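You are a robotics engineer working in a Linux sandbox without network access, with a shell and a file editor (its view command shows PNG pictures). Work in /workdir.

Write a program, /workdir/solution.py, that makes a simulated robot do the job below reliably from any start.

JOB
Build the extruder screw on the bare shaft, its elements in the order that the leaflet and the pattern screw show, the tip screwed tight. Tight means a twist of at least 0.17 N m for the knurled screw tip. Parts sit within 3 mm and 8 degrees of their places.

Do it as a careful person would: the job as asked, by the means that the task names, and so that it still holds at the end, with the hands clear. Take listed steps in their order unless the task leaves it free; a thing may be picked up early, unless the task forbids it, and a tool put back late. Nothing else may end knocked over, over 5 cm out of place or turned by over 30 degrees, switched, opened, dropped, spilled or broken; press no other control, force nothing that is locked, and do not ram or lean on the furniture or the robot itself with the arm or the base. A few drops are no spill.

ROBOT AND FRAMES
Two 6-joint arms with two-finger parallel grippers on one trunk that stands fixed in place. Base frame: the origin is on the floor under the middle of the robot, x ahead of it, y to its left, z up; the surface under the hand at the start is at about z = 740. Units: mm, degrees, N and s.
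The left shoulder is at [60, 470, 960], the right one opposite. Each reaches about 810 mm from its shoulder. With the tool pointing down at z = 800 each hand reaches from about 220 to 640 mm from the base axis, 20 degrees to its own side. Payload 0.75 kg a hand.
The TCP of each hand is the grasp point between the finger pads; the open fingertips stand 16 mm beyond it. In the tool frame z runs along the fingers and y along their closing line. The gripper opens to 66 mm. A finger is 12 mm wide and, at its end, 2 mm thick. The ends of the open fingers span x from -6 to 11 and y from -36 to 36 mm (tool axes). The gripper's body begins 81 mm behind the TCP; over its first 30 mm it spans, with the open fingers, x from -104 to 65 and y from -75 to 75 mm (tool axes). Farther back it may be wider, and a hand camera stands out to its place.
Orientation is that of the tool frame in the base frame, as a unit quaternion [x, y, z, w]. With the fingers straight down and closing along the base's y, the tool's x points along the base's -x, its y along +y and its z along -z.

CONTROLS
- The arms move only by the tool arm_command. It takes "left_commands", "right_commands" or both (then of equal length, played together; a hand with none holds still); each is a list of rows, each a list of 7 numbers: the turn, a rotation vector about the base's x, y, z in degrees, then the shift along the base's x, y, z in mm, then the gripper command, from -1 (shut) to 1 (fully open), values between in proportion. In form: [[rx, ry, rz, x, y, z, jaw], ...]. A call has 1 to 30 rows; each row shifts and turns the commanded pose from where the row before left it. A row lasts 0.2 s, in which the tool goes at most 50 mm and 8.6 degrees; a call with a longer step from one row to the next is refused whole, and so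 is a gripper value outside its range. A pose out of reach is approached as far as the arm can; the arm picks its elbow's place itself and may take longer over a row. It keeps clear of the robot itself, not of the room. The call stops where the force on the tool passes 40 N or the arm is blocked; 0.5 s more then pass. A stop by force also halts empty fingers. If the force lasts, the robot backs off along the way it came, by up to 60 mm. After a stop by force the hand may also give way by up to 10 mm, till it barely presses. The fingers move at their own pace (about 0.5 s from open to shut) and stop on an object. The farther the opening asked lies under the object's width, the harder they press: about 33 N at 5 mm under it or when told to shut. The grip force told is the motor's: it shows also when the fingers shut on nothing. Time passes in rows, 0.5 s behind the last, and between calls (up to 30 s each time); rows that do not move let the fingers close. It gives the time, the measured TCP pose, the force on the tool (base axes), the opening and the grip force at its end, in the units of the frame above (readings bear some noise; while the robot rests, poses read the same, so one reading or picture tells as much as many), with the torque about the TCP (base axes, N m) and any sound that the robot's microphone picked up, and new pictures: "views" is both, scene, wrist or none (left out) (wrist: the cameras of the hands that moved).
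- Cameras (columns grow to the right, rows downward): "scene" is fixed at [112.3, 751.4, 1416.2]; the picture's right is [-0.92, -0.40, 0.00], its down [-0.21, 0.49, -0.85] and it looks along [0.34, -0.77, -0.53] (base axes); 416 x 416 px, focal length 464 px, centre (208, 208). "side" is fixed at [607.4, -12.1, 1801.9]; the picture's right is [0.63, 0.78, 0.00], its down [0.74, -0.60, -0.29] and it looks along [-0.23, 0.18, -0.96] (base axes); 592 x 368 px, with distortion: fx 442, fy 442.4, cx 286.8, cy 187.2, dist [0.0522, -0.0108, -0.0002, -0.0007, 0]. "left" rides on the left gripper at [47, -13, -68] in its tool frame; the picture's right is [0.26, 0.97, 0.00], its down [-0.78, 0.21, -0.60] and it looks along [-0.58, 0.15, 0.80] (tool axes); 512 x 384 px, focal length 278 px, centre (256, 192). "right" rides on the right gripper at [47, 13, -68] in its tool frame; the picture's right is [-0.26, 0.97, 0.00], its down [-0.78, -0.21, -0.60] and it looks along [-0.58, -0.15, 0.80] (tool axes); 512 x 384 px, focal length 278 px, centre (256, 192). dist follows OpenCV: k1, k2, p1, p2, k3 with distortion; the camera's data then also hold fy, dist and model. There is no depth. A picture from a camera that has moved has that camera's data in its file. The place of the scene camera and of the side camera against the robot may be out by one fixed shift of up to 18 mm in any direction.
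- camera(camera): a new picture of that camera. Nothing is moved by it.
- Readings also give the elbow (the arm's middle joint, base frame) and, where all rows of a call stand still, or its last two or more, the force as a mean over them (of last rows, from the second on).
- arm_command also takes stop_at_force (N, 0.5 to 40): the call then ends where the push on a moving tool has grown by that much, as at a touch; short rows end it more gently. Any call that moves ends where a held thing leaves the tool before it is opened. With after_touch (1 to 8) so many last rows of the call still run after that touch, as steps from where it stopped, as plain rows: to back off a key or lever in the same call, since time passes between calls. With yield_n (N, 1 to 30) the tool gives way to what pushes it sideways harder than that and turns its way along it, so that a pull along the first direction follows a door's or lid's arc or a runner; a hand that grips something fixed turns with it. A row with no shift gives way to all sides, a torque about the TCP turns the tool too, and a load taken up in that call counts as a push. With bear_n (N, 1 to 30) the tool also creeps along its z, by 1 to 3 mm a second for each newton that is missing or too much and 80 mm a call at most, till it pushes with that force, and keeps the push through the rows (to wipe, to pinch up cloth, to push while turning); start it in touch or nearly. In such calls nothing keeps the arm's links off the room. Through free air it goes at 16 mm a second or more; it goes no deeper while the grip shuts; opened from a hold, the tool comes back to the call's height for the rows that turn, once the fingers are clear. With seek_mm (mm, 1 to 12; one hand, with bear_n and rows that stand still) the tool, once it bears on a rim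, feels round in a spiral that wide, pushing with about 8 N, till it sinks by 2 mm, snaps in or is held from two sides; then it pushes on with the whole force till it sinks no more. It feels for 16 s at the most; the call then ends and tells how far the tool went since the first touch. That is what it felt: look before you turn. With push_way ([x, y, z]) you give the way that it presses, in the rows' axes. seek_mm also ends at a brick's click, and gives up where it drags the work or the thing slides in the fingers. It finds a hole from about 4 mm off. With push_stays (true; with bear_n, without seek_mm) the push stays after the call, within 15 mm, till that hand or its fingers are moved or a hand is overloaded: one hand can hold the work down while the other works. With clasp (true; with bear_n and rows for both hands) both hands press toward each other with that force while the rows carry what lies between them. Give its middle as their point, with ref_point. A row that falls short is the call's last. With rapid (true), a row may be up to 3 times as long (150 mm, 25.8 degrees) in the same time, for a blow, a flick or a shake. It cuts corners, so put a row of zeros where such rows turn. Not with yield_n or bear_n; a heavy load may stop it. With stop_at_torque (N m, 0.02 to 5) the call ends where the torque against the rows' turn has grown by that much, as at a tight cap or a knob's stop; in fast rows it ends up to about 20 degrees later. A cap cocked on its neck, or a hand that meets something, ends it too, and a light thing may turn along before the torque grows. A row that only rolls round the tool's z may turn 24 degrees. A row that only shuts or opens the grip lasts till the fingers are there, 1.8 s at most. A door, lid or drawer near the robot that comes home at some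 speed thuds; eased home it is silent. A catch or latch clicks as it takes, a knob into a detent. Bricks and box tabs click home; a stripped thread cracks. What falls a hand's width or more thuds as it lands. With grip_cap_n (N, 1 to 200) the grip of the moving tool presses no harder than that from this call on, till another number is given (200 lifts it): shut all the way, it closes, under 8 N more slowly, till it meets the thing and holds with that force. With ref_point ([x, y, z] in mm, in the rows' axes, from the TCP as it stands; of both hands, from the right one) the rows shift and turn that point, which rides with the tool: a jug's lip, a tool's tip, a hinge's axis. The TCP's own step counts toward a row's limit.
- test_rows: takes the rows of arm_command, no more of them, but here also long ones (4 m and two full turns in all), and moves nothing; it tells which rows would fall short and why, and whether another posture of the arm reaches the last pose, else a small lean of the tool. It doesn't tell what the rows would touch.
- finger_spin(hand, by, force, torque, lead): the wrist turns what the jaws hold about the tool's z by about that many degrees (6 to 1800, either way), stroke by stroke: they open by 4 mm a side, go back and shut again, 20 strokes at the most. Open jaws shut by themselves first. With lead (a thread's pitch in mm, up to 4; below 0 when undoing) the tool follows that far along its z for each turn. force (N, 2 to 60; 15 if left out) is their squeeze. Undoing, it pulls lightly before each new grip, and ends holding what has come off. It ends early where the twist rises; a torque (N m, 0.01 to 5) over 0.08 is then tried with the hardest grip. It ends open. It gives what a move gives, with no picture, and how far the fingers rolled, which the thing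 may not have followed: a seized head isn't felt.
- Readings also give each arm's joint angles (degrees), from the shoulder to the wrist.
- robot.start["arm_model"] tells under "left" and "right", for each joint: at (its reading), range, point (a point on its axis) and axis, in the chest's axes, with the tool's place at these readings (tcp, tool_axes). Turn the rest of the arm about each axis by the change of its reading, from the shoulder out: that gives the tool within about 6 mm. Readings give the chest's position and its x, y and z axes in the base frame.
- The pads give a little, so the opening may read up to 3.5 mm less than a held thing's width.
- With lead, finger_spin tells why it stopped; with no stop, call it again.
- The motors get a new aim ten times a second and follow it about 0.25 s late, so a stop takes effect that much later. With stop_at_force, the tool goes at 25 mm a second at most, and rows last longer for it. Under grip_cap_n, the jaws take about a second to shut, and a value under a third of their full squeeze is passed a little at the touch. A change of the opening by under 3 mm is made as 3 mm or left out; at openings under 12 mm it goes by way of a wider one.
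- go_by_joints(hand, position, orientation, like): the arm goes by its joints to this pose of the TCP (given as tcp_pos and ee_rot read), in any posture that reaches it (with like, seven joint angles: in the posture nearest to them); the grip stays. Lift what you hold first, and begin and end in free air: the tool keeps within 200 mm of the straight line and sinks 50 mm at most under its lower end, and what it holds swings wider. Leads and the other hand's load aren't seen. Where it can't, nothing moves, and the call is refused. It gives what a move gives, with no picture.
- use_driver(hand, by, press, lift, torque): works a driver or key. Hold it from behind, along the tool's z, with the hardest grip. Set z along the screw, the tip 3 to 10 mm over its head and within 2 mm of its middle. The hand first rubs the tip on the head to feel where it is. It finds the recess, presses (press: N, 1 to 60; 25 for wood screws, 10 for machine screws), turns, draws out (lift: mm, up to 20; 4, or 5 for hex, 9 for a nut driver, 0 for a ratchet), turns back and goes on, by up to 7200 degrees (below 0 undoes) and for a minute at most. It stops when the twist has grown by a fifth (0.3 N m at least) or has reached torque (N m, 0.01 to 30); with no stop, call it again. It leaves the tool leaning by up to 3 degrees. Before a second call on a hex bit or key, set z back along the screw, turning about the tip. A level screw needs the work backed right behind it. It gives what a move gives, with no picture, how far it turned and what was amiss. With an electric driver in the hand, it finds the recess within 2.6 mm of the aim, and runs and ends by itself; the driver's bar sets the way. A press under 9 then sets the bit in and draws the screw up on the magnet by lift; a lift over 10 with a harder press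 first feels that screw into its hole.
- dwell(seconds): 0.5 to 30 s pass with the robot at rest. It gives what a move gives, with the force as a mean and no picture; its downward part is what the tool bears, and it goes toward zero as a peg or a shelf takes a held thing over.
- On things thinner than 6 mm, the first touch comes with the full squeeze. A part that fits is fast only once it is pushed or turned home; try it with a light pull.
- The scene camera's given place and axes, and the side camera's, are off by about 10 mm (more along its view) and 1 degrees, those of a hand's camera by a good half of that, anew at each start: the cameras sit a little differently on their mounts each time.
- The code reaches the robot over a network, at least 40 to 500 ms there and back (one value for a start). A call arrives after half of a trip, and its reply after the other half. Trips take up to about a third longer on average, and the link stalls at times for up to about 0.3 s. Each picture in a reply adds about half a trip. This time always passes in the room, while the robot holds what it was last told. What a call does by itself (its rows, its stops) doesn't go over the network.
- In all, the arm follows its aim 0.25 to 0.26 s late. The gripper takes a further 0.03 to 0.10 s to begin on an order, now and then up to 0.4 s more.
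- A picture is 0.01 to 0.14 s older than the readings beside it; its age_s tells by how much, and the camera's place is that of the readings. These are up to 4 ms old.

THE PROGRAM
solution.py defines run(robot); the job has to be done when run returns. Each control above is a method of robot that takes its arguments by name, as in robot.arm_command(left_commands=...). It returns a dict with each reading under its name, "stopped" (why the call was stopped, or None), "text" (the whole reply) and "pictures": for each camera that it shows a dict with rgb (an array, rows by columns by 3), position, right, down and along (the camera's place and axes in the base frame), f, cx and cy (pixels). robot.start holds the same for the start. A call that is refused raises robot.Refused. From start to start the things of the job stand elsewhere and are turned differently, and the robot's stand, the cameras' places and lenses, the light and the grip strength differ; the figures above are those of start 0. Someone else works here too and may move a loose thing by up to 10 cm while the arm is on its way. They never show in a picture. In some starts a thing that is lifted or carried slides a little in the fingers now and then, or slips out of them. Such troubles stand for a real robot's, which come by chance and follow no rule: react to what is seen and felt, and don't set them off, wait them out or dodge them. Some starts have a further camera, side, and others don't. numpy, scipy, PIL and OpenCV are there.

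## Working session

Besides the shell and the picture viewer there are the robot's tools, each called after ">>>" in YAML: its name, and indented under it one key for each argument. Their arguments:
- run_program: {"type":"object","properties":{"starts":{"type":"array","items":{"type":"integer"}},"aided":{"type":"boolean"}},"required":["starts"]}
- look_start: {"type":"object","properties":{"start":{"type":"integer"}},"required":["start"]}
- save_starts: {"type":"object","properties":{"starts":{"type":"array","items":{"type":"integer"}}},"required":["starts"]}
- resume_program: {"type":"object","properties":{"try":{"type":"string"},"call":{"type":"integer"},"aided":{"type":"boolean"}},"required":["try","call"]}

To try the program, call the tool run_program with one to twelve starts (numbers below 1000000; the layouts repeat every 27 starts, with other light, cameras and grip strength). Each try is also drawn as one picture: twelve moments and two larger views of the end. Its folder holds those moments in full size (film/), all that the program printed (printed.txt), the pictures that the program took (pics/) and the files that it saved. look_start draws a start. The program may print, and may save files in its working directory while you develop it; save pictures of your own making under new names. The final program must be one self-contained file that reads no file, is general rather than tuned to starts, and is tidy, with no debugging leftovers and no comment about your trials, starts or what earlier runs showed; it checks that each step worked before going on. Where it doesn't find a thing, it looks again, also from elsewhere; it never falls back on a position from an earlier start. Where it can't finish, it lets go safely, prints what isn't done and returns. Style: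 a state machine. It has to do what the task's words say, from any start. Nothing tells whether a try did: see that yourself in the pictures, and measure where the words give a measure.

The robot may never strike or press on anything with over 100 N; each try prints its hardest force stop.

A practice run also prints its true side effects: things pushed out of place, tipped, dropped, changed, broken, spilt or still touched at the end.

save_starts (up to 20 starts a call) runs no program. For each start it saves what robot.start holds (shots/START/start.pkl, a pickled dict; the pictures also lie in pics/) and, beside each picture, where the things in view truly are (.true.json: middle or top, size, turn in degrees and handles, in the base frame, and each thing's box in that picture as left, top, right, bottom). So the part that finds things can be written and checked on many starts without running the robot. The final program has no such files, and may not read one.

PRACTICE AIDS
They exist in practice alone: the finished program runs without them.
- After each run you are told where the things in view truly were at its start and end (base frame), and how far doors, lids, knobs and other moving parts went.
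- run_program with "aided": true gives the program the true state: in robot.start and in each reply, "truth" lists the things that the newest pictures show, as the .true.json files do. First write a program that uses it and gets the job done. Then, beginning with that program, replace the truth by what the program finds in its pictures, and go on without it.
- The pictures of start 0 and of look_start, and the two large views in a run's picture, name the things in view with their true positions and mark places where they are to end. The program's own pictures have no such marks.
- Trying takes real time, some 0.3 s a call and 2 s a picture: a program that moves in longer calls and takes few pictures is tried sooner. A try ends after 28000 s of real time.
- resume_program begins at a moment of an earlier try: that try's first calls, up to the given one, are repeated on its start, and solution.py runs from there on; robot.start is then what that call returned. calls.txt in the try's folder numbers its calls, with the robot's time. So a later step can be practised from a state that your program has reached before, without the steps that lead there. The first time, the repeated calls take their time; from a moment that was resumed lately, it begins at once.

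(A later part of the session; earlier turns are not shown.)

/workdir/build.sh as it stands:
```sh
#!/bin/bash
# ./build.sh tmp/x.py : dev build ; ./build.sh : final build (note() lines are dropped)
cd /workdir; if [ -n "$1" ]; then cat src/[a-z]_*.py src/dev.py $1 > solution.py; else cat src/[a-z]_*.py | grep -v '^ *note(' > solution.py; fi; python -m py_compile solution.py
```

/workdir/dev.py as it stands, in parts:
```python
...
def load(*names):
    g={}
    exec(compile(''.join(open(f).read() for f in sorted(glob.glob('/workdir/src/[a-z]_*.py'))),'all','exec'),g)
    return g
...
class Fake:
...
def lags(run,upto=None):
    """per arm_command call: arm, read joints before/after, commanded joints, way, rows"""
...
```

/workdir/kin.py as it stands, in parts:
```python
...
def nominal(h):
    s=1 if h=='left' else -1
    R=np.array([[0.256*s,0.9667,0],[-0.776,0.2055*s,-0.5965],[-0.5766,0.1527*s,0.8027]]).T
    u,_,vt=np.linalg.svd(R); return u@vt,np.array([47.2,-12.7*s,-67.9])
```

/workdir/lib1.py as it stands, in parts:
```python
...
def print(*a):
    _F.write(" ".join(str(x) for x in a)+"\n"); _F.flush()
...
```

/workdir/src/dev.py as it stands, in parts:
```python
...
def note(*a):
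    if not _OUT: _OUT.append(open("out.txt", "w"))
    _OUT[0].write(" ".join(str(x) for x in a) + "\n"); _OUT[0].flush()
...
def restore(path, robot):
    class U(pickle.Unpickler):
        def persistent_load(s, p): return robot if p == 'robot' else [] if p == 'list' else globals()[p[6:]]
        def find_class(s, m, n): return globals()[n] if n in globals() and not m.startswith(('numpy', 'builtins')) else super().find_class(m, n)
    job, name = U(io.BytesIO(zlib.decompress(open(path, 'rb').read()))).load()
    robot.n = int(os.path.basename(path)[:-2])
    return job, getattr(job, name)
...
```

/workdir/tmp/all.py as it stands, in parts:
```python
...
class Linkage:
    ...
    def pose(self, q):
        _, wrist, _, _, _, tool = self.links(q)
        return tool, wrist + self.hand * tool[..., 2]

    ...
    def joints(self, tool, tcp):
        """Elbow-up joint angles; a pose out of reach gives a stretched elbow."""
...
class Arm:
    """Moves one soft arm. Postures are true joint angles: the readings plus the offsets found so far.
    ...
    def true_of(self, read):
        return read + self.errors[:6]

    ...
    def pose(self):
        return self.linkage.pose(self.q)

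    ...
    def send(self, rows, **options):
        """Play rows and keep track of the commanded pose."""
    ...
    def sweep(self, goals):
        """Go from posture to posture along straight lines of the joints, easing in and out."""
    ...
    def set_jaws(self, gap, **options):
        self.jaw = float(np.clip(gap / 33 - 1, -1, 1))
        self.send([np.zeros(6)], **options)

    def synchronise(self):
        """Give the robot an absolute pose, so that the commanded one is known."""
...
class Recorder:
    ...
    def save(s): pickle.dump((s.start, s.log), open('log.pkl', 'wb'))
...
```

```bash
cd /workdir && cat > tmp/k.py <<'EOF'
from dev import *
L=lags('034_start7')
st,log=pickle.load(open('/workdir/runs/034_start7/log.pkl','rb'))
job,s=restore('/workdir/runs/034_start7/states/881.z',Fake(st)); A=job.bench.arms[0]
for d in L:
    if 888<=d['i']<=953 and len(d['rows'])<12:
        cmd=d['C'][-1]; 
        print(d['i'],len(d['rows']),'tcp',A.linkage.pose(A.true_of(d['q']))[1],'q',d['q'],'dcmd',cmd-d['C'][0],'lag',d['q']-cmd)
EOF
./py tmp/k.py | cut -c1-220
```

```text
889 1 tcp [476.02  -2.36 985.4 ] q [-59.74  42.11  50.94  41.11  65.03 -69.56] dcmd [0. 0. 0. 0. 0. 0.] lag [-0.03  0.28  0.74 -0.73 -0.03  0.4 ]
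891 1 tcp [476.2   -3.77 983.91] q [-59.78  42.66  50.15  40.94  65.39 -69.33] dcmd [ 0.26  0.32 -0.46 -0.73 -0.03  0.4 ] lag [-0.33  0.51  0.41 -0.17  0.36  0.23]
892 1 tcp [475.07  -2.47 983.14] q [-59.79  42.58  50.28  40.7   65.79 -69.15] dcmd [ 0.   -1.86  0.25 -0.17  0.36  0.23] lag [-0.34  2.28  0.28 -0.23  0.4   0.19]
893 2 tcp [476.14  -2.49 984.3 ] q [-59.64  42.65  49.88  40.41  65.86 -69.02] dcmd [ 0.03  2.13 -1.04 -0.23  0.4   0.19] lag [-0.23  0.23  0.91 -0.29  0.08  0.12]
894 2 tcp [477.02  -1.42 992.07] q [-59.68  42.39  49.14  40.85  66.62 -68.54] dcmd [-0.25 -2.34 -0.36  0.75  0.41  0.52] lag [-0.01  2.32  0.53 -0.61  0.42  0.08]
895 3 tcp [476.5   -2.17 986.81] q [-59.77  42.36  50.27  41.22  65.63 -69.24] dcmd [-0.    1.05  2.22  0.4  -1.42 -1.38] lag [-0.1   1.23 -0.56 -0.64  0.86  0.77]
896 1 tcp [476.6   -3.77 983.71] q [-59.77  42.8   49.95  41.    65.51 -69.28] dcmd [ 0.15  1.33 -1.63 -0.64  0.86  0.77] lag [-0.25  0.35  0.75 -0.22 -0.12 -0.04]
897 1 tcp [475.63  -2.9  985.51] q [-59.78  42.84  49.35  40.55  66.39 -68.63] dcmd [ 0.05 -2.09  0.63 -0.22 -0.12 -0.04] lag [-0.31  2.48 -0.47 -0.45  0.87  0.65]
898 1 tcp [476.33  -3.3  985.79] q [-59.69  42.85  49.27  40.42  66.19 -68.57] dcmd [ 0.04  2.42 -1.6  -0.45  0.87  0.65] lag [-0.27  0.07  1.05 -0.13 -0.2   0.06]
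899 2 tcp [476.67  -2.01 994.54] q [-59.77  42.04  49.49  41.11  66.23 -69.09] dcmd [-0.24 -2.79  0.87  0.91 -0.53 -0.34] lag [-0.1   2.05  0.4  -0.34  0.38 -0.12]
900 3 tcp [476.88  -2.05 979.49] q [-59.73  43.06  50.23  41.22  65.69 -69.29] dcmd [ 0.    2.27  1.88  0.4  -1.08 -1.04] lag [-0.07  0.8  -0.73 -0.64  0.92  0.71]
901 1 tcp [477.14  -4.12 989.25] q [-59.73  42.89  48.72  40.65  66.33 -68.68] dcmd [ 0.14 -1.83 -1.91 -0.64  0.92  0.71] lag [-0.21  2.47 -0.33 -0.57  0.64  0.61]
902 1 tcp [476.2   -3.41 984.42] q [-59.76  43.26  48.73  40.44  66.72 -68.26] dcmd [ 0.09  2.29 -0.34 -0.57  0.64  0.61] lag [-0.32  0.55  0.01 -0.21  0.39  0.41]
903 1 tcp [476.47  -3.93 986.09] q [-59.71  43.44  48.    40.11  67.12 -67.68] dcmd [ 0.01  0.07 -0.79 -0.21  0.39  0.41] lag [-0.28  0.66  0.07 -0.33  0.4   0.59]
904 2 tcp [476.61  -1.81 989.99] q [-59.74  42.68  48.95  40.81  66.82 -68.17] dcmd [-0.14 -2.89  1.91  1.01 -0.86 -0.7 ] lag [-0.17  2.79 -0.9  -0.65  0.96  0.79]
905 3 tcp [476.27  -0.16 985.15] q [-59.69  42.24  50.68  41.16  65.79 -69.31] dcmd [-0.1  -0.08  1.44  0.4  -1.08 -1.04] lag [-0.02  2.43 -0.61 -0.69  1.02  0.69]
906 2 tcp [476.66  -2.89 986.4 ] q [-59.74  42.74  49.53  40.88  66.06 -69.09] dcmd [ 0.15  2.44 -2.1  -0.69  1.02  0.69] lag [-0.22  0.48  0.34 -0.28  0.27  0.23]
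907 1 tcp [476.66  -2.89 986.3 ] q [-59.74  42.74  49.55  40.89  66.04 -69.1 ] dcmd [ 0.04  0.2  -0.33 -0.28  0.27  0.23] lag [-0.26  0.28  0.69  0.01 -0.01 -0.01]
908 1 tcp [477.03  -2.4  986.  ] q [-59.66  42.88  49.25  40.66  66.33 -68.92] dcmd [0. 0. 0. 0. 0. 0.] lag [-0.18  0.43  0.39 -0.22  0.27  0.17]
909 7 tcp [476.83  -1.04 986.18] q [-58.14  36.9   60.16  38.98  54.83 -62.54] dcmd [  1.53  -7.91  12.26  -1.56 -12.12   6.22] lag [-0.19  2.35 -0.96 -0.34  0.9   0.33]
910 7 tcp [477.25   0.17 986.  ] q [-56.01  32.66  67.73  34.97  44.56 -52.8 ] dcmd [ 2.11 -3.92  6.92 -4.38 -9.61  9.95] lag [-0.17  2.04 -0.32  0.04  0.24  0.12]
911 7 tcp [477.67   1.51 986.12] q [-53.5   29.94  72.32  27.12  36.75 -38.84] dcmd [ 2.54 -2.69  4.64 -8.08 -8.03 14.21] lag [-0.2   2.   -0.36  0.27  0.45 -0.13]
912 7 tcp [478.37   2.75 986.21] q [-50.58  28.41  74.76  13.82  31.64 -18.86] dcmd [  2.86  -1.52   2.59 -13.18  -5.42  19.65] lag [-0.14  1.99 -0.52  0.14  0.76  0.2 ]
913 7 tcp [479.55   3.63 986.18] q [-47.52  28.    75.51  -3.07  29.91   4.76] dcmd [  3.01   0.58   0.61 -17.16  -1.42  23.78] lag [-0.09  1.01 -0.37  0.41  0.45  0.05]
914 7 tcp [480.82   4.25 985.99] q [-44.51  28.97  73.83 -18.89  33.34  27.14] dcmd [  2.97   1.75  -2.47 -16.08   3.42  22.66] lag [-0.05  0.22  0.41  0.68  0.46 -0.24]
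915 7 tcp [481.85   4.64 986.09] q [-41.75  30.85  70.75 -30.21  39.44  44.97] dcmd [  2.75   1.98  -3.35 -11.16   6.57  17.53] lag [-0.04  0.12  0.69  0.51 -0.    0.06]
916 7 tcp [483.     4.91 985.96] q [-39.46  34.09  65.06 -36.06  48.26  56.83] dcmd [ 2.39  3.18 -5.47 -6.48  8.71 12.43] lag [-0.14  0.18  0.46  1.13  0.1  -0.5 ]
917 7 tcp [484.28   4.93 986.33] q [-37.47  38.37  57.63 -40.02  57.8   65.95] dcmd [ 1.93  4.49 -7.92 -3.4  10.08  8.66] lag [-0.08 -0.02  0.95  0.58 -0.44 -0.04]
918 1 tcp [484.28   4.93 986.33] q [-37.47  38.37  57.63 -40.02  57.8   65.95] dcmd [0. 0. 0. 0. 0. 0.] lag [-0.08 -0.02  0.95  0.58 -0.44 -0.04]
920 1 tcp [475.43  -1.89 984.14] q [-59.74  42.71  49.79  40.56  66.28 -68.5 ] dcmd [ 0.28 -2.06  0.21 -0.85  0.59  0.69] lag [-0.25  2.76 -0.57 -0.44  0.58  0.81]
921 2 tcp [476.77  -2.63 985.4 ] q [-59.59  43.19  48.56  40.05  66.86 -67.74] dcmd [ 0.06  2.31 -1.37 -0.44  0.58  0.81] lag [-0.17  0.93 -0.43 -0.52  0.58  0.76]
922 1 tcp [477.23  -2.35 985.39] q [-59.5   43.38  48.08  39.73  67.21 -67.34] dcmd [0. 0. 0. 0. 0. 0.] lag [-0.07  1.12 -0.91 -0.83  0.93  1.16]
923 7 tcp [476.84  -1.13 985.59] q [-58.17  36.98  60.13  39.07  54.87 -62.23] dcmd [  1.47  -8.03  12.44  -1.25 -12.35   5.63] lag [-0.22  2.74 -1.3  -0.25  0.93  0.64]
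924 7 tcp [477.     0.17 985.72] q [-56.07  32.88  67.26  34.76  45.21 -52.5 ] dcmd [ 2.11 -3.92  6.92 -4.38 -9.61  9.95] lag [-0.23  2.56 -1.1  -0.17  0.89  0.42]
925 7 tcp [477.72   1.49 985.71] q [-53.43  30.04  72.1   26.59  36.98 -38.01] dcmd [ 2.54 -2.68  4.64 -8.08 -8.03 14.21] lag [-0.13  2.4  -0.9  -0.26  0.69  0.69]
926 7 tcp [478.19   2.74 985.78] q [-50.56  28.27  75.22  13.85  30.97 -18.93] dcmd [  2.86  -1.52   2.59 -13.18  -5.42  19.65] lag [-0.12  2.15 -0.37  0.18  0.1   0.13]
927 7 tcp [479.55   3.62 985.57] q [-47.52  27.98  75.76  -3.15  29.54   4.72] dcmd [  3.01   0.52   0.61 -17.16  -1.42  23.78] lag [-0.08  1.34 -0.44  0.34  0.08  0.  ]
928 7 tcp [480.73   4.35 985.48] q [-44.54  28.93  74.01 -18.83  33.12  26.92] dcmd [  2.97   1.69  -2.27 -16.08   3.42  22.66] lag [-0.07  0.61  0.08  0.73  0.24 -0.46]
929 7 tcp [481.67   4.88 985.48] q [-41.83  30.88  70.67 -29.66  39.57  44.11] dcmd [  2.75   1.98  -3.35 -11.16   6.57  17.53] lag [-0.12  0.58  0.1   1.06  0.13 -0.8 ]
930 7 tcp [482.77   5.14 985.39] q [-39.38  33.89  65.72 -36.8   47.69  57.22] dcmd [ 2.39  3.17 -5.47 -6.48  8.71 12.43] lag [-0.06  0.42  0.62  0.4  -0.47 -0.11]
931 7 tcp [483.99   5.26 985.43] q [-37.5   38.45  57.52 -39.72  58.01  65.37] dcmd [ 1.93  4.48 -7.92 -3.4  10.08  8.66] lag [-0.11  0.5   0.33  0.87 -0.23 -0.62]
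932 1 tcp [483.29   5.48 985.05] q [-37.51  38.45  57.54 -39.69  58.2   65.37] dcmd [0. 0. 0. 0. 0. 0.] lag [-0.12  0.5   0.35  0.91 -0.04 -0.62]
934 2 tcp [475.22  -3.66 983.71] q [-59.85  42.42  50.64  40.99  65.17 -69.34] dcmd [ 0.27  0.57 -0.8  -0.56  0.04  0.29] lag [-0.35  0.29  0.78 -0.3   0.02  0.37]
935 1 tcp [475.32  -3.66 983.81] q [-59.84  42.43  50.6   40.98  65.19 -69.31] dcmd [ 0.07  0.05 -0.23 -0.3   0.02  0.37] lag [-0.41  0.25  0.97 -0.01  0.02  0.03]
936 1 tcp [475.61  -4.07 984.2 ] q [-59.83  42.57  50.26  40.92  65.33 -69.16] dcmd [ 0.    0.05 -0.13 -0.01  0.02  0.03] lag [-0.4   0.35  0.77 -0.06  0.14  0.14]
937 2 tcp [475.95  -2.31 995.45] q [-59.89  42.21  49.    41.14  66.77 -68.65] dcmd [-0.14 -2.25 -0.95  0.47  1.01  0.68] lag [-0.32  2.24  0.45 -0.31  0.57 -0.02]
938 3 tcp [475.4   -2.85 981.26] q [-59.85  42.73  50.5   41.11  65.52 -69.42] dcmd [ 0.    2.15  2.51  0.4  -1.42 -1.38] lag [-0.28  0.61 -0.56 -0.74  0.75  0.58]
939 1 tcp [475.98  -3.27 983.02] q [-59.76  42.78  50.01  40.79  65.67 -69.16] dcmd [ 0.08 -0.81 -1.82 -0.74  0.75  0.58] lag [-0.28  1.46  0.78 -0.33  0.15  0.26]
940 1 tcp [476.47  -4.   987.37] q [-59.75  42.66  49.49  40.71  65.82 -68.97] dcmd [ 0.06  0.06 -0.26 -0.33  0.15  0.26] lag [-0.32  1.28  0.52 -0.08  0.15  0.19]
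941 1 tcp [475.45  -3.08 982.92] q [-59.75  42.79  49.88  40.51  65.9  -68.82] dcmd [ 0.01  0.99  0.45 -0.08  0.15  0.19] lag [-0.33  0.42  0.45 -0.2   0.09  0.15]
942 2 tcp [476.53  -2.31 991.27] q [-59.77  42.52  49.06  40.87  66.59 -68.53] dcmd [-0.15 -2.33 -0.81  0.74  0.38  0.18] lag [-0.2   2.48  0.45 -0.59  0.4   0.26]
943 3 tcp [475.79  -0.85 983.75] q [-59.73  42.2   51.02  41.19  65.41 -69.37] dcmd [ 0.    0.95  2.54  0.4  -1.42 -1.21] lag [-0.17  1.21 -0.13 -0.67  0.64  0.63]
944 2 tcp [476.28  -2.58 986.  ] q [-59.75  42.46  50.15  40.97  65.65 -69.26] dcmd [ 0.07  1.19 -1.76 -0.67  0.64  0.63] lag [-0.25  0.28  0.76 -0.22  0.24  0.11]
945 1 tcp [476.38  -3.49 985.39] q [-59.72  42.63  49.87  40.72  65.62 -69.02] dcmd [ 0.03  0.24 -0.33 -0.22  0.24  0.11] lag [-0.26  0.22  0.81 -0.25 -0.03  0.24]
946 1 tcp [475.73  -3.1  986.  ] q [-59.75  42.76  49.39  40.47  66.26 -68.5 ] dcmd [ 0.05 -1.09  0.64 -0.25 -0.03  0.24] lag [-0.33  1.44 -0.31 -0.25  0.63  0.52]
947 2 tcp [477.07  -2.91 993.34] q [-59.76  42.28  49.27  41.08  66.15 -68.62] dcmd [-0.15 -1.32 -1.12  0.74  0.23  0.05] lag [-0.2   2.27  0.69 -0.37  0.29  0.35]
948 3 tcp [476.48  -1.97 982.75] q [-59.71  42.67  50.3   41.02  65.66 -69.24] dcmd [-0.1   2.14  2.37  0.4  -1.08 -1.04] lag [-0.05  0.52 -0.65 -0.84  0.89  0.76]
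949 1 tcp [476.74  -3.49 982.52] q [-59.7   43.16  49.34  40.59  66.06 -68.67] dcmd [ 0.19  0.21 -1.9  -0.84  0.89  0.76] lag [-0.22  0.8   0.28 -0.43  0.41  0.57]
950 1 tcp [476.52  -3.21 984.09] q [-59.62  42.99  49.23  40.17  66.18 -68.21] dcmd [ 0.06 -1.91  0.21 -0.43  0.41  0.57] lag [-0.2   2.54 -0.05 -0.43  0.11  0.46]
951 1 tcp [475.39  -2.71 984.39] q [-59.61  42.83  49.28  39.78  66.41 -67.74] dcmd [ 0.08 -0.07 -0.11 -0.43  0.11  0.46] lag [-0.27  2.46  0.12 -0.39  0.23  0.47]
952 3 tcp [476.24  -2.82 992.33] q [-59.7   42.23  49.32  40.5   66.2  -68.39] dcmd [-0.43 -0.52  0.04  1.29 -0.32 -0.75] lag [ 0.07  2.37  0.11 -0.95  0.34  0.58]
953 3 tcp [476.67  -2.17 983.53] q [-59.69  42.65  50.2   40.93  65.64 -69.15] dcmd [ 0.1   2.01  1.88  0.4  -1.08 -1.04] lag [-0.02  0.78 -0.89 -0.92  0.87  0.85]
```

```bash
cd /workdir && cat > tmp/k.py <<'EOF'
from dev import *
import os
for run in ('034_start7','034_start10','034_start1'):
    L=lags(run)
    st,log=pickle.load(open(f'/workdir/runs/{run}/log.pkl','rb'))
    ns=sorted(int(f[:-2]) for f in os.listdir(f'/workdir/runs/{run}/states'))
    job,s=restore(f'/workdir/runs/{run}/states/{ns[-1]}.z',Fake(st)); 
    n0=[int(l.split()[2]) for l in open(f'/workdir/runs/{run}/out.txt') if l.startswith('STATE tighten')][0]
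    print(run)
    for d in L:
        A=job.bench.arms[d['h']=='right']
        if n0+5<=d['i'] and len(d['rows'])>=14 and d['gap']>30:
            cmd=d['C'][-1]; 
            print(d['i'],len(d['rows']),'tcp',A.linkage.pose(A.true_of(d['q']))[1],'cmd',A.linkage.pose(A.true_of(cmd))[1],'lag',d['q']-cmd)
EOF
./py tmp/k.py | cut -c1-220 | head -75
```

```text
034_start7
888 21 tcp [476.03  -2.36 985.3 ] cmd [478.73  -2.81 994.68] lag [-0.03  0.28  0.75 -0.73 -0.05  0.39]
919 21 tcp [476.58  -3.37 983.62] cmd [478.34  -3.29 993.17] lag [-0.    0.84 -0.29 -0.85  0.59  0.69]
933 21 tcp [474.14  -2.14 985.04] cmd [477.53  -1.9  994.74] lag [-0.16  0.38  0.68 -0.56  0.04  0.29]
958 29 tcp [ 481.78   20.69 1023.09] cmd [ 482.14   20.93 1028.59] lag [-0.19  0.21  0.38  0.54 -0.32 -0.58]
963 21 tcp [477.56  -2.24 983.41] cmd [479.21  -3.95 994.52] lag [ 0.08  0.09  1.53 -0.37 -0.62 -0.11]
978 21 tcp [477.86  -3.25 983.82] cmd [479.47  -5.31 994.9 ] lag [ 0.02  0.25  1.26 -0.17 -0.22 -0.44]
997 21 tcp [478.06  -2.55 985.41] cmd [479.32  -5.05 996.45] lag [ 0.09  0.16  1.41 -0.2  -0.34 -0.4 ]
1009 21 tcp [479.74  -3.88 985.27] cmd [479.53  -5.41 996.07] lag [ 0.21  0.52  0.69 -0.46 -0.26  0.09]
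1021 21 tcp [478.03  -1.76 984.91] cmd [478.77  -4.12 996.47] lag [ 0.17  0.38  1.03 -0.45 -0.17  0.08]
1033 21 tcp [479.31  -1.77 984.8 ] cmd [478.97  -4.46 995.97] lag [ 0.27  0.49  0.74 -0.52 -0.07  0.18]
1045 21 tcp [478.84  -1.66 984.59] cmd [478.71  -4.   995.93] lag [ 0.29  0.24  1.26 -0.54 -0.61  0.12]
1057 21 tcp [480.23  -2.67 984.29] cmd [479.22  -4.88 995.53] lag [ 0.29  0.53  0.78 -0.35 -0.33  0.15]
1069 21 tcp [479.43  -1.57 986.08] cmd [478.79  -4.14 996.73] lag [ 0.31  0.35  0.94 -0.49 -0.35  0.09]
1081 21 tcp [480.53  -1.87 983.99] cmd [478.9   -4.33 995.31] lag [ 0.39  0.47  0.89 -0.46 -0.54  0.03]
1094 21 tcp [480.69  -1.38 985.58] cmd [478.8   -4.17 996.11] lag [ 0.42  0.67  0.3  -0.63  0.01  0.47]
1108 21 tcp [479.32  -0.46 985.  ] cmd [478.25  -3.21 995.74] lag [ 0.36  0.36  0.96 -0.49 -0.43  0.26]
1120 21 tcp [480.53   0.14 984.4 ] cmd [478.77  -4.12 994.8 ] lag [ 0.47  0.09  1.41 -0.35 -0.63 -0.17]
1133 21 tcp [481.42  -2.27 983.19] cmd [479.42  -5.22 994.8 ] lag [ 0.43  0.56  0.76 -0.47 -0.37  0.18]
1147 21 tcp [481.42  -1.07 985.47] cmd [478.69  -3.97 996.65] lag [ 0.49  0.54  0.77 -0.42 -0.54  0.16]
1165 21 tcp [481.03  -1.06 983.98] cmd [478.62  -3.86 996.09] lag [ 0.49  0.48  1.02 -0.46 -0.75  0.12]
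1179 21 tcp [481.13  -0.37 985.66] cmd [478.99  -4.49 996.54] lag [ 0.55  0.12  1.4  -0.54 -0.75  0.12]
1194 21 tcp [481.61  -1.27 983.59] cmd [479.37  -5.14 994.93] lag [ 0.5   0.39  1.   -0.45 -0.43  0.06]
1219 21 tcp [481.84  -1.47 984.27] cmd [479.25  -4.93 996.51] lag [ 0.53  0.39  1.21 -0.42 -0.78  0.05]
1244 28 tcp [ 484.57   20.56 1021.71] cmd [ 484.76   19.43 1028.1 ] lag [0.07 0.34 0.37 0.06 0.12 0.05]
1249 21 tcp [477.16  -2.65 985.4 ] cmd [479.03  -3.94 996.01] lag [ 0.04  0.11  1.41 -0.36 -0.55 -0.05]
1263 21 tcp [478.07  -2.24 983.7 ] cmd [479.02  -4.86 994.61] lag [ 0.2  -0.09  1.81 -0.38 -0.83 -0.16]
1278 21 tcp [479.26  -4.06 982.3 ] cmd [479.62  -5.88 993.16] lag [ 0.19  0.3   1.09 -0.45 -0.46  0.11]
1291 21 tcp [477.96  -3.05 985.3 ] cmd [478.93  -4.7  996.17] lag [ 0.1   0.33  1.05 -0.32 -0.3  -0.04]
1303 21 tcp [477.99  -2.34 985.09] cmd [478.79  -4.47 996.03] lag [ 0.18 -0.07  1.84 -0.28 -0.98 -0.13]
1315 21 tcp [480.24  -3.78 985.67] cmd [479.59  -5.84 995.21] lag [ 0.23  0.48  0.58 -0.32 -0.11 -0.06]
1339 30 tcp [ 301.31  519.75 1105.54] cmd [ 296.38  518.14 1109.52] lag [-0.17  1.31 -0.27  0.37 -0.32 -0.34]
034_start10
630 21 tcp [ 412.96 -140.42  985.79] cmd [ 416.88 -137.87  993.75] lag [ 0.2   0.01  1.23 -0.45 -0.4   0.35]
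644 21 tcp [ 413.48 -140.01  987.08] cmd [ 417.81 -137.77  994.36] lag [ 0.31 -0.09  1.25 -0.67 -0.43  0.61]
656 21 tcp [ 413.39 -140.09  986.63] cmd [ 418.19 -137.44  994.23] lag [ 0.04 -0.11  1.33  0.44 -0.27 -0.37]
668 21 tcp [ 413.31 -139.17  987.62] cmd [ 418.51 -137.17  994.59] lag [ 0.18 -0.2   1.39  0.27 -0.46 -0.18]
680 21 tcp [ 414.05 -138.83  986.35] cmd [ 418.79 -136.93  994.34] lag [ 0.23  0.07  1.08 -0.14 -0.06  0.23]
692 21 tcp [ 413.17 -140.11  987.27] cmd [ 417.98 -137.63  995.01] lag [ 0.27 -0.09  1.3  -0.47 -0.31  0.57]
704 21 tcp [ 412.73 -140.42  986.16] cmd [ 418.37 -137.29  994.55] lag [ 0.17 -0.16  1.46 -0.04 -0.2   0.08]
716 21 tcp [ 413.6  -138.51  987.18] cmd [ 418.9  -136.84  994.95] lag [ 0.45 -0.08  1.29 -0.74 -0.39  0.65]
728 21 tcp [ 413.26 -139.09  986.96] cmd [ 418.6  -137.09  995.01] lag [ 0.34 -0.13  1.45 -0.35 -0.53  0.53]
740 21 tcp [ 413.06 -139.6   987.16] cmd [ 418.92 -136.82  995.31] lag [ 0.29 -0.22  1.53 -0.28 -0.35  0.46]
752 21 tcp [ 413.61 -139.37  987.13] cmd [ 419.25 -136.54  995.12] lag [ 0.17 -0.24  1.59  0.15 -0.47 -0.23]
764 21 tcp [ 414.2  -138.57  986.72] cmd [ 419.49 -136.34  995.33] lag [ 0.18 -0.08  1.48  0.25 -0.5  -0.45]
776 21 tcp [ 414.02 -139.58  987.73] cmd [ 419.23 -136.56  996.25] lag [ 0.12 -0.14  1.51  0.12 -0.38 -0.14]
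788 21 tcp [ 414.09 -139.53  987.47] cmd [ 419.24 -136.54  995.87] lag [ 0.27 -0.08  1.33 -0.55 -0.15  0.37]
800 21 tcp [ 413.25 -138.48  987.54] cmd [ 418.8  -136.92  995.38] lag [ 0.33 -0.1   1.38 -0.08 -0.45  0.2 ]
814 21 tcp [ 413.73 -139.19  986.74] cmd [ 418.82 -136.91  995.06] lag [ 0.19 -0.05  1.36  0.05 -0.35 -0.29]
832 21 tcp [ 412.93 -139.1   987.03] cmd [ 418.8  -136.92  995.23] lag [ 0.23 -0.12  1.41  0.18 -0.26  0.1 ]
844 21 tcp [ 412.55 -138.3   986.75] cmd [ 418.89 -136.85  995.24] lag [ 0.42 -0.1   1.46 -0.18 -0.41  0.08]
857 21 tcp [ 413.04 -138.08  987.23] cmd [ 419.01 -136.74  995.65] lag [ 0.36 -0.07  1.44  0.05 -0.47 -0.14]
871 21 tcp [ 413.13 -138.3   988.21] cmd [ 418.99 -136.76  995.93] lag [ 0.2  -0.04  1.19  0.47 -0.01 -0.33]
885 21 tcp [ 412.13 -138.7   987.13] cmd [ 418.31 -137.34  994.84] lag [ 0.3  -0.11  1.32  0.29 -0.21 -0.27]
899 21 tcp [ 412.56 -138.63  987.15] cmd [ 418.84 -136.89  994.69] lag [ 0.32 -0.14  1.27  0.03 -0.03  0.06]
912 21 tcp [ 411.86 -138.93  986.27] cmd [ 418.55 -137.14  994.39] lag [ 0.41 -0.17  1.43 -0.2  -0.21  0.27]
926 21 tcp [ 413.02 -139.06  987.14] cmd [ 418.88 -136.85  994.83] lag [ 0.3  -0.29  1.66 -0.03 -0.7   0.09]
938 21 tcp [ 413.04 -138.6   987.24] cmd [ 419.58 -136.26  995.16] lag [ 0.29 -0.26  1.54  0.08 -0.28 -0.14]
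950 21 tcp [ 413.17 -138.21  987.35] cmd [ 419.45 -136.36  995.1 ] lag [ 0.38 -0.18  1.39 -0.23 -0.22  0.15]
960 21 tcp [ 297.5  -520.53 1112.55] cmd [ 299.3  -520.53 1116.87] lag [-0.13  0.09  0.72  0.05  0.05 -0.25]
034_start1
618 19 tcp [387.92 196.03 980.81] cmd [389.82 192.4  987.67] lag [-0.05 -0.1   1.78  0.19 -0.79 -0.32]
633 19 tcp [388.43 196.63 985.79] cmd [389.95 192.96 991.66] lag [ 0.09  0.12  1.19  0.01 -0.22 -0.09]
644 19 tcp [387.43 197.04 986.78] cmd [389.16 194.18 992.1 ] lag [-0.05  0.06  1.21  0.13 -0.32  0.16]
655 19 tcp [386.21 197.74 985.71] cmd [388.97 194.48 991.38] lag [-0.12 -0.09  1.52  0.08 -0.39 -0.06]
666 19 tcp [388.04 196.55 985.29] cmd [389.38 193.84 991.09] lag [-0.01  0.21  1.07  0.12 -0.26  0.  ]
677 19 tcp [386.53 197.36 986.97] cmd [388.79 194.76 992.01] lag [-0.2  -0.06  1.4   0.3  -0.41 -0.18]
688 19 tcp [386.84 196.24 986.19] cmd [389.16 194.18 991.01] lag [-0.14  0.01  1.13  0.04 -0.3  -0.22]
699 19 tcp [385.8  197.55 984.22] cmd [388.87 194.63 990.74] lag [-0.18  0.02  1.52  0.06 -0.39 -0.27]
712 19 tcp [385.93 195.93 985.32] cmd [389.34 193.91 991.29] lag [-0.23  0.13  1.19 -0.07 -0.14 -0.17]
723 19 tcp [387.35 196.27 985.88] cmd [388.97 194.47 991.83] lag [-0.16  0.36  0.95  0.27 -0.16 -0.13]
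734 19 tcp [386.04 196.33 986.4 ] cmd [388.47 195.25 992.56] lag [-0.23  0.23  1.05  0.02 -0.35 -0.17]
745 19 tcp [386.55 196.46 986.87] cmd [388.5  195.21 991.83] lag [-0.25  0.12  1.06  0.27 -0.36 -0.11]
756 19 tcp [385.92 197.05 985.9 ] cmd [388.55 195.13 991.11] lag [-0.22  0.1   1.15  0.14 -0.22 -0.25]
767 19 tcp [386.73 196.87 985.98] cmd [388.68 194.92 991.13] lag [-0.2   0.16  1.09  0.29 -0.24 -0.14]
```

```bash
cd /workdir && sed -n '905,921p' runs/034_start7/calls.txt | cut -c1-260; cat > tmp/k.py <<'EOF'
from dev import *
import os
for run in ('034_start7','034_start10','034_start1'):
    L=lags(run)
    print(run)
    for h in ('left','right'):
        M=[d for d in L if d['h']==h and len(d['rows'])>=8]
        for k in range(0,len(M),25):
            x=np.array([d['q']-d['C'][-1] for d in M[k:k+25]]); print(h,M[k]['i'],np.median(x,0))
st,log=pickle.load(open('/workdir/runs/034_start7/log.pkl','rb'))
print(log[907][2]['text']); print(log[917][2]['text'])
EOF
./py tmp/k.py | cut -c1-420
```

```text
905 1394.5 s arm_command
906 1395.5 s arm_command
907 1396.3 s arm_command
908 1397.2 s arm_command
909 1399.2 s arm_command
910 1401.2 s arm_command
911 1403.2 s arm_command
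912 1405.2 s arm_command
913 1407.1 s arm_command
914 1409.1 s arm_command
915 1411.2 s arm_command
916 1413.1 s arm_command
917 1415.1 s arm_command
918 1416.9 s arm_command
919 1421.7 s arm_command
920 1422.5 s arm_command
921 1423.5 s arm_command
034_start7
left 4 [ 0.09  0.67  0.65  0.04  0.02 -0.07]
left 162 [-0.    0.47  0.7   0.16  0.17 -0.15]
left 312 [-0.14  0.41  0.33  0.11  0.23  0.03]
left 861 [ 0.21  0.38  0.78 -0.46 -0.32  0.1 ]
left 1194 [ 0.19  0.39  1.   -0.32 -0.43  0.04]
right 3 [ 0.03  0.39  0.64 -0.14  0.01  0.16]
right 314 [ 0.09  0.15  0.92 -0.06  0.06  0.19]
right 598 [-0.06  0.67  0.29  0.16  0.1   0.1 ]
right 741 [ 0.5   0.92  0.15 -0.49 -0.23  0.23]
034_start10
left 4 [-0.02  0.4   0.59 -0.   -0.08  0.01]
right 3 [ 0.01  0.36  0.58 -0.03 -0.06  0.1 ]
right 157 [ 0.04  0.32  0.55 -0.07 -0.03  0.03]
right 409 [ 0.12  0.22  0.71  0.04 -0.02  0.13]
right 644 [ 0.29 -0.11  1.39 -0.03 -0.35  0.08]
right 950 [ 0.13 -0.05  1.05 -0.09 -0.08 -0.05]
034_start1
left 4 [ 0.05  0.51  0.52 -0.03 -0.1   0.06]
left 113 [ 0.04  0.05  0.8   0.07 -0.32 -0.21]
left 376 [ 0.14  0.    1.08  0.08 -0.24 -0.08]
left 618 [-0.22  0.23  1.07  0.19 -0.25 -0.1 ]
left 902 [-0.16  0.79  0.28  0.14 -0.02  0.06]
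right 3 [ 0.15  1.41  0.27 -0.06  0.04  0.1 ]
clock: 1397.2
left_tcp_pos: [477.3, -7.1, 986.6]
left_ee_rot: [0.003, 0.924, -0.011, 0.381]
left_wrist_force: [-7.8, 12.4, 0.4]
left_mean force: [-7.35, 12.53, -0.53]
left_torque: [-0.1, -0.22, -0.12]
left_finger_gap: 22.5
left_grip_force: 32.9
left_joint angles: [59.6, 42.9, 0.0, 49.2, -40.6, 66.4, 68.9]
left_elbow: [185.1, 256.0, 1139.0]
right_tcp_pos: [303.8, -511.1, 1112.5]
right_ee_rot: [0.106, 0.992, 0.029, 0.064]
right_wrist_force: [0.5, 0.0, -0.3]
right_mean force: [-0.13, -0.03, -0.4]
right_torque: [-0.02, -0.03, -0.01]
right_finger_gap: 43.8
right_grip_force: 0.1
right_joint angles: [-13.0, -24.9, 0.0, 104.8, 4.2, 93.3, -0.4]
right_elbow: [-11.0, -454.0, 1257.1]
left joints allow a turn about the tool's z of: [240.0, -100.0]
chest position: [-0.1, 0.0, 960.0]
chest axes: [[1.0, 0.0, 0.0001], [0.0, 1.0, -0.0001], [-0.0001, 0.0001, 1.0]]
clock: 1416.9
left_tcp_pos: [488.8, 4.4, 987.1]
left_ee_rot: [0.649, 0.655, -0.261, 0.286]
left_wrist_force: [2.2, -2.8, 1.0]
left_mean force: [2.6, -1.72, 1.13]
left_torque: [0.01, 0.05, -0.05]
left_finger_gap: 44.4
left_grip_force: 0.1
left_joint angles: [37.5, 38.4, 0.0, 57.5, 39.9, 57.9, -66.0]
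left_elbow: [245.0, 328.0, 1157.9]
right_tcp_pos: [303.8, -511.1, 1112.5]
right_ee_rot: [0.106, 0.992, 0.029, 0.064]
right_wrist_force: [0.5, 0.2, -1.1]
right_mean force: [-0.1, 0.13, -0.12]
right_torque: [-0.02, 0.01, 0.01]
right_finger_gap: 43.8
right_grip_force: 0.2
right_joint angles: [-13.0, -24.9, 0.0, 104.8, 4.2, 93.3, -0.4]
right_elbow: [-11.0, -454.0, 1257.1]
left joints allow a turn about the tool's z of: [110.0, -240.0]
chest position: [0.0, 0.0, 960.0]
chest axes: [[1.0, 0.0, 0.0], [0.0, 1.0, 0.0], [0.0, 0.0, 1.0]]
```

```bash
cd /workdir && cat > tmp/x.py <<'EOF'
def run(robot):
    robot = Recorder(robot)
    a = Arm(robot, "left"); a.synchronise()
    def show(t):
        a.send([[0,0,0,0,5,0],[0,0,0,0,-5,0],[0]*6,[0]*6])
        note(t, a.read_pose[1], a.command[1], a.read - a.nominal.joints(*a.command))
    show('start')
    a.send([np.array([0,0,0,0.04,0,0])]*150); show('x .04')
    a.send([np.array([0,0,0,0.14,0,0]), np.array([0,0,0,-0.06,0,0])]*75); show('x .14 -.06')
    a.send([np.array([0,0,0.04,0,0,0])]*150); show('rz .04')
    a.send([np.array([0,0,0.014,0,0,0]), np.array([0,0,-0.004,0,0,0])]*150); show('rz .014 -.004')
    a.synchronise(); show('sync')
    q = a.q.copy()
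    for k in range(4):
        for i in range(4):
            a.sweep([q + [10, 0, 0, 30, -20, 60]]); a.sweep([q])
        show('sweeps')
    a.synchronise(); show('sync')
    for k in range(3):
        for i in range(6):
            a.set_jaws(0); a.set_jaws(44)
        show('jaws')
    robot.save()
EOF
./build.sh tmp/x.py
```

```text
(no output)
```

>>> run_program:
  starts: [0]
  aided: true

```text
start 0: the program ran to its end; ended at 348 s after 110 calls; force stops 0; side effects: none; picture: runs/035_start0/film.png
truly, at the start (base frame, mm): feed element middle [485.0, 143.0, 752.0], turned -129.0 degrees; feed element middle [300.0, 29.0, 752.0], turned 28.0 degrees; metering element middle [443.0, 315.0, 748.0], turned -72.0 degrees; kneading block middle [337.0, 249.0, 750.0], turned 27.0 degrees; kneading block middle [227.0, 26.0, 750.0], turned 66.0 degrees; reverse element middle [366.0, -90.0, 746.0], turned 53.0 degrees; feed element middle [403.0, -23.0, 752.0], turned -144.0 degrees; metering element middle [404.0, 208.0, 748.0], turned -106.0 degrees; toothed mixer middle [258.0, 171.0, 747.0], turned 8.0 degrees; metering element middle [476.0, 37.0, 748.0], turned 91.0 degrees; metering element middle [533.0, 159.0, 748.0], turned -173.0 degrees; knurled screw tip middle [474.0, -197.0, 752.0], turned -162.0 degrees
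truly, at the end (base frame, mm): feed element middle [485.0, 143.0, 752.0], turned -129.0 degrees; feed element middle [300.0, 29.0, 752.0], turned 28.0 degrees; metering element middle [443.0, 315.0, 748.0], turned -72.0 degrees; kneading block middle [337.0, 249.0, 750.0], turned 27.0 degrees; kneading block middle [227.0, 26.0, 750.0], turned 66.0 degrees; reverse element middle [366.0, -90.0, 746.0], turned 53.0 degrees; feed element middle [403.0, -23.0, 752.0], turned -144.0 degrees; metering element middle [404.0, 208.0, 748.0], turned -106.0 degrees; toothed mixer middle [258.0, 171.0, 747.0], turned 8.0 degrees; metering element middle [476.0, 37.0, 748.0], turned 91.0 degrees; metering element middle [533.0, 159.0, 748.0], turned -173.0 degrees; knurled screw tip middle [474.0, -197.0, 752.0], turned -162.0 degrees
```

```bash
cd /workdir && cat runs/035*/out.txt
```

```text
start [ 303.3  182.9 1116. ] [ 302.37  183.53 1125.08] [ 0.05  0.85  0.69 -0.01 -0.08  0.05]
x .04 [ 303.2  183.6 1116.5] [ 308.37  183.53 1125.08] [-0.55 -0.25  2.   -0.07 -0.55 -0.57]
x .14 -.06 [ 302.9  183.6 1117. ] [ 314.37  183.53 1125.08] [-1.32 -1.15  3.08  0.03 -0.8  -1.31]
rz .04 [ 302.8  183.7 1117.7] [ 314.37  183.53 1125.08] [-1.22 -1.1   2.88 -0.15 -0.58 -0.99]
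rz .014 -.004 [ 303.8  184.1 1117.6] [ 314.37  183.53 1125.08] [-1.06 -1.04  2.82 -0.18 -0.58 -1.05]
sync [ 303.5  184.4 1117.6] [ 303.27  184.72 1125.27] [ 0.01  0.77  0.52 -0.02  0.17  0.12]
sweeps [ 303.5  185.2 1116.9] [ 301.65  184.68 1125.26] [ 0.26  0.57  0.91  0.01 -0.38  0.3 ]
sweeps [ 302.5  185.8 1118.3] [ 301.65  184.68 1125.26] [ 0.22  0.52  0.7  -0.02  0.04  0.25]
sweeps [ 302.8  184.9 1119. ] [ 301.65  184.68 1125.26] [ 0.1   0.57  0.5   0.1  -0.04  0.27]
sweeps [ 302.8  185.7 1117.9] [ 301.65  184.68 1125.26] [ 0.12  0.64  0.63  0.22  0.11 -0.02]
sync [ 303.   186.2 1117.5] [ 302.27  186.32 1125.52] [ 0.07  0.67  0.72  0.   -0.1   0.07]
jaws [ 302.5  185.8 1118.3] [ 302.27  186.32 1125.52] [ 0.02  0.75  0.46 -0.09  0.15  0.23]
jaws [ 302.3  186.  1117.8] [ 302.27  186.32 1125.52] [-0.02  0.74  0.58 -0.02  0.14 -0.02]
jaws [ 303.   185.9 1118.1] [ 302.27  186.32 1125.52] [ 0.08  0.68  0.59 -0.07 -0.07  0.29]
```

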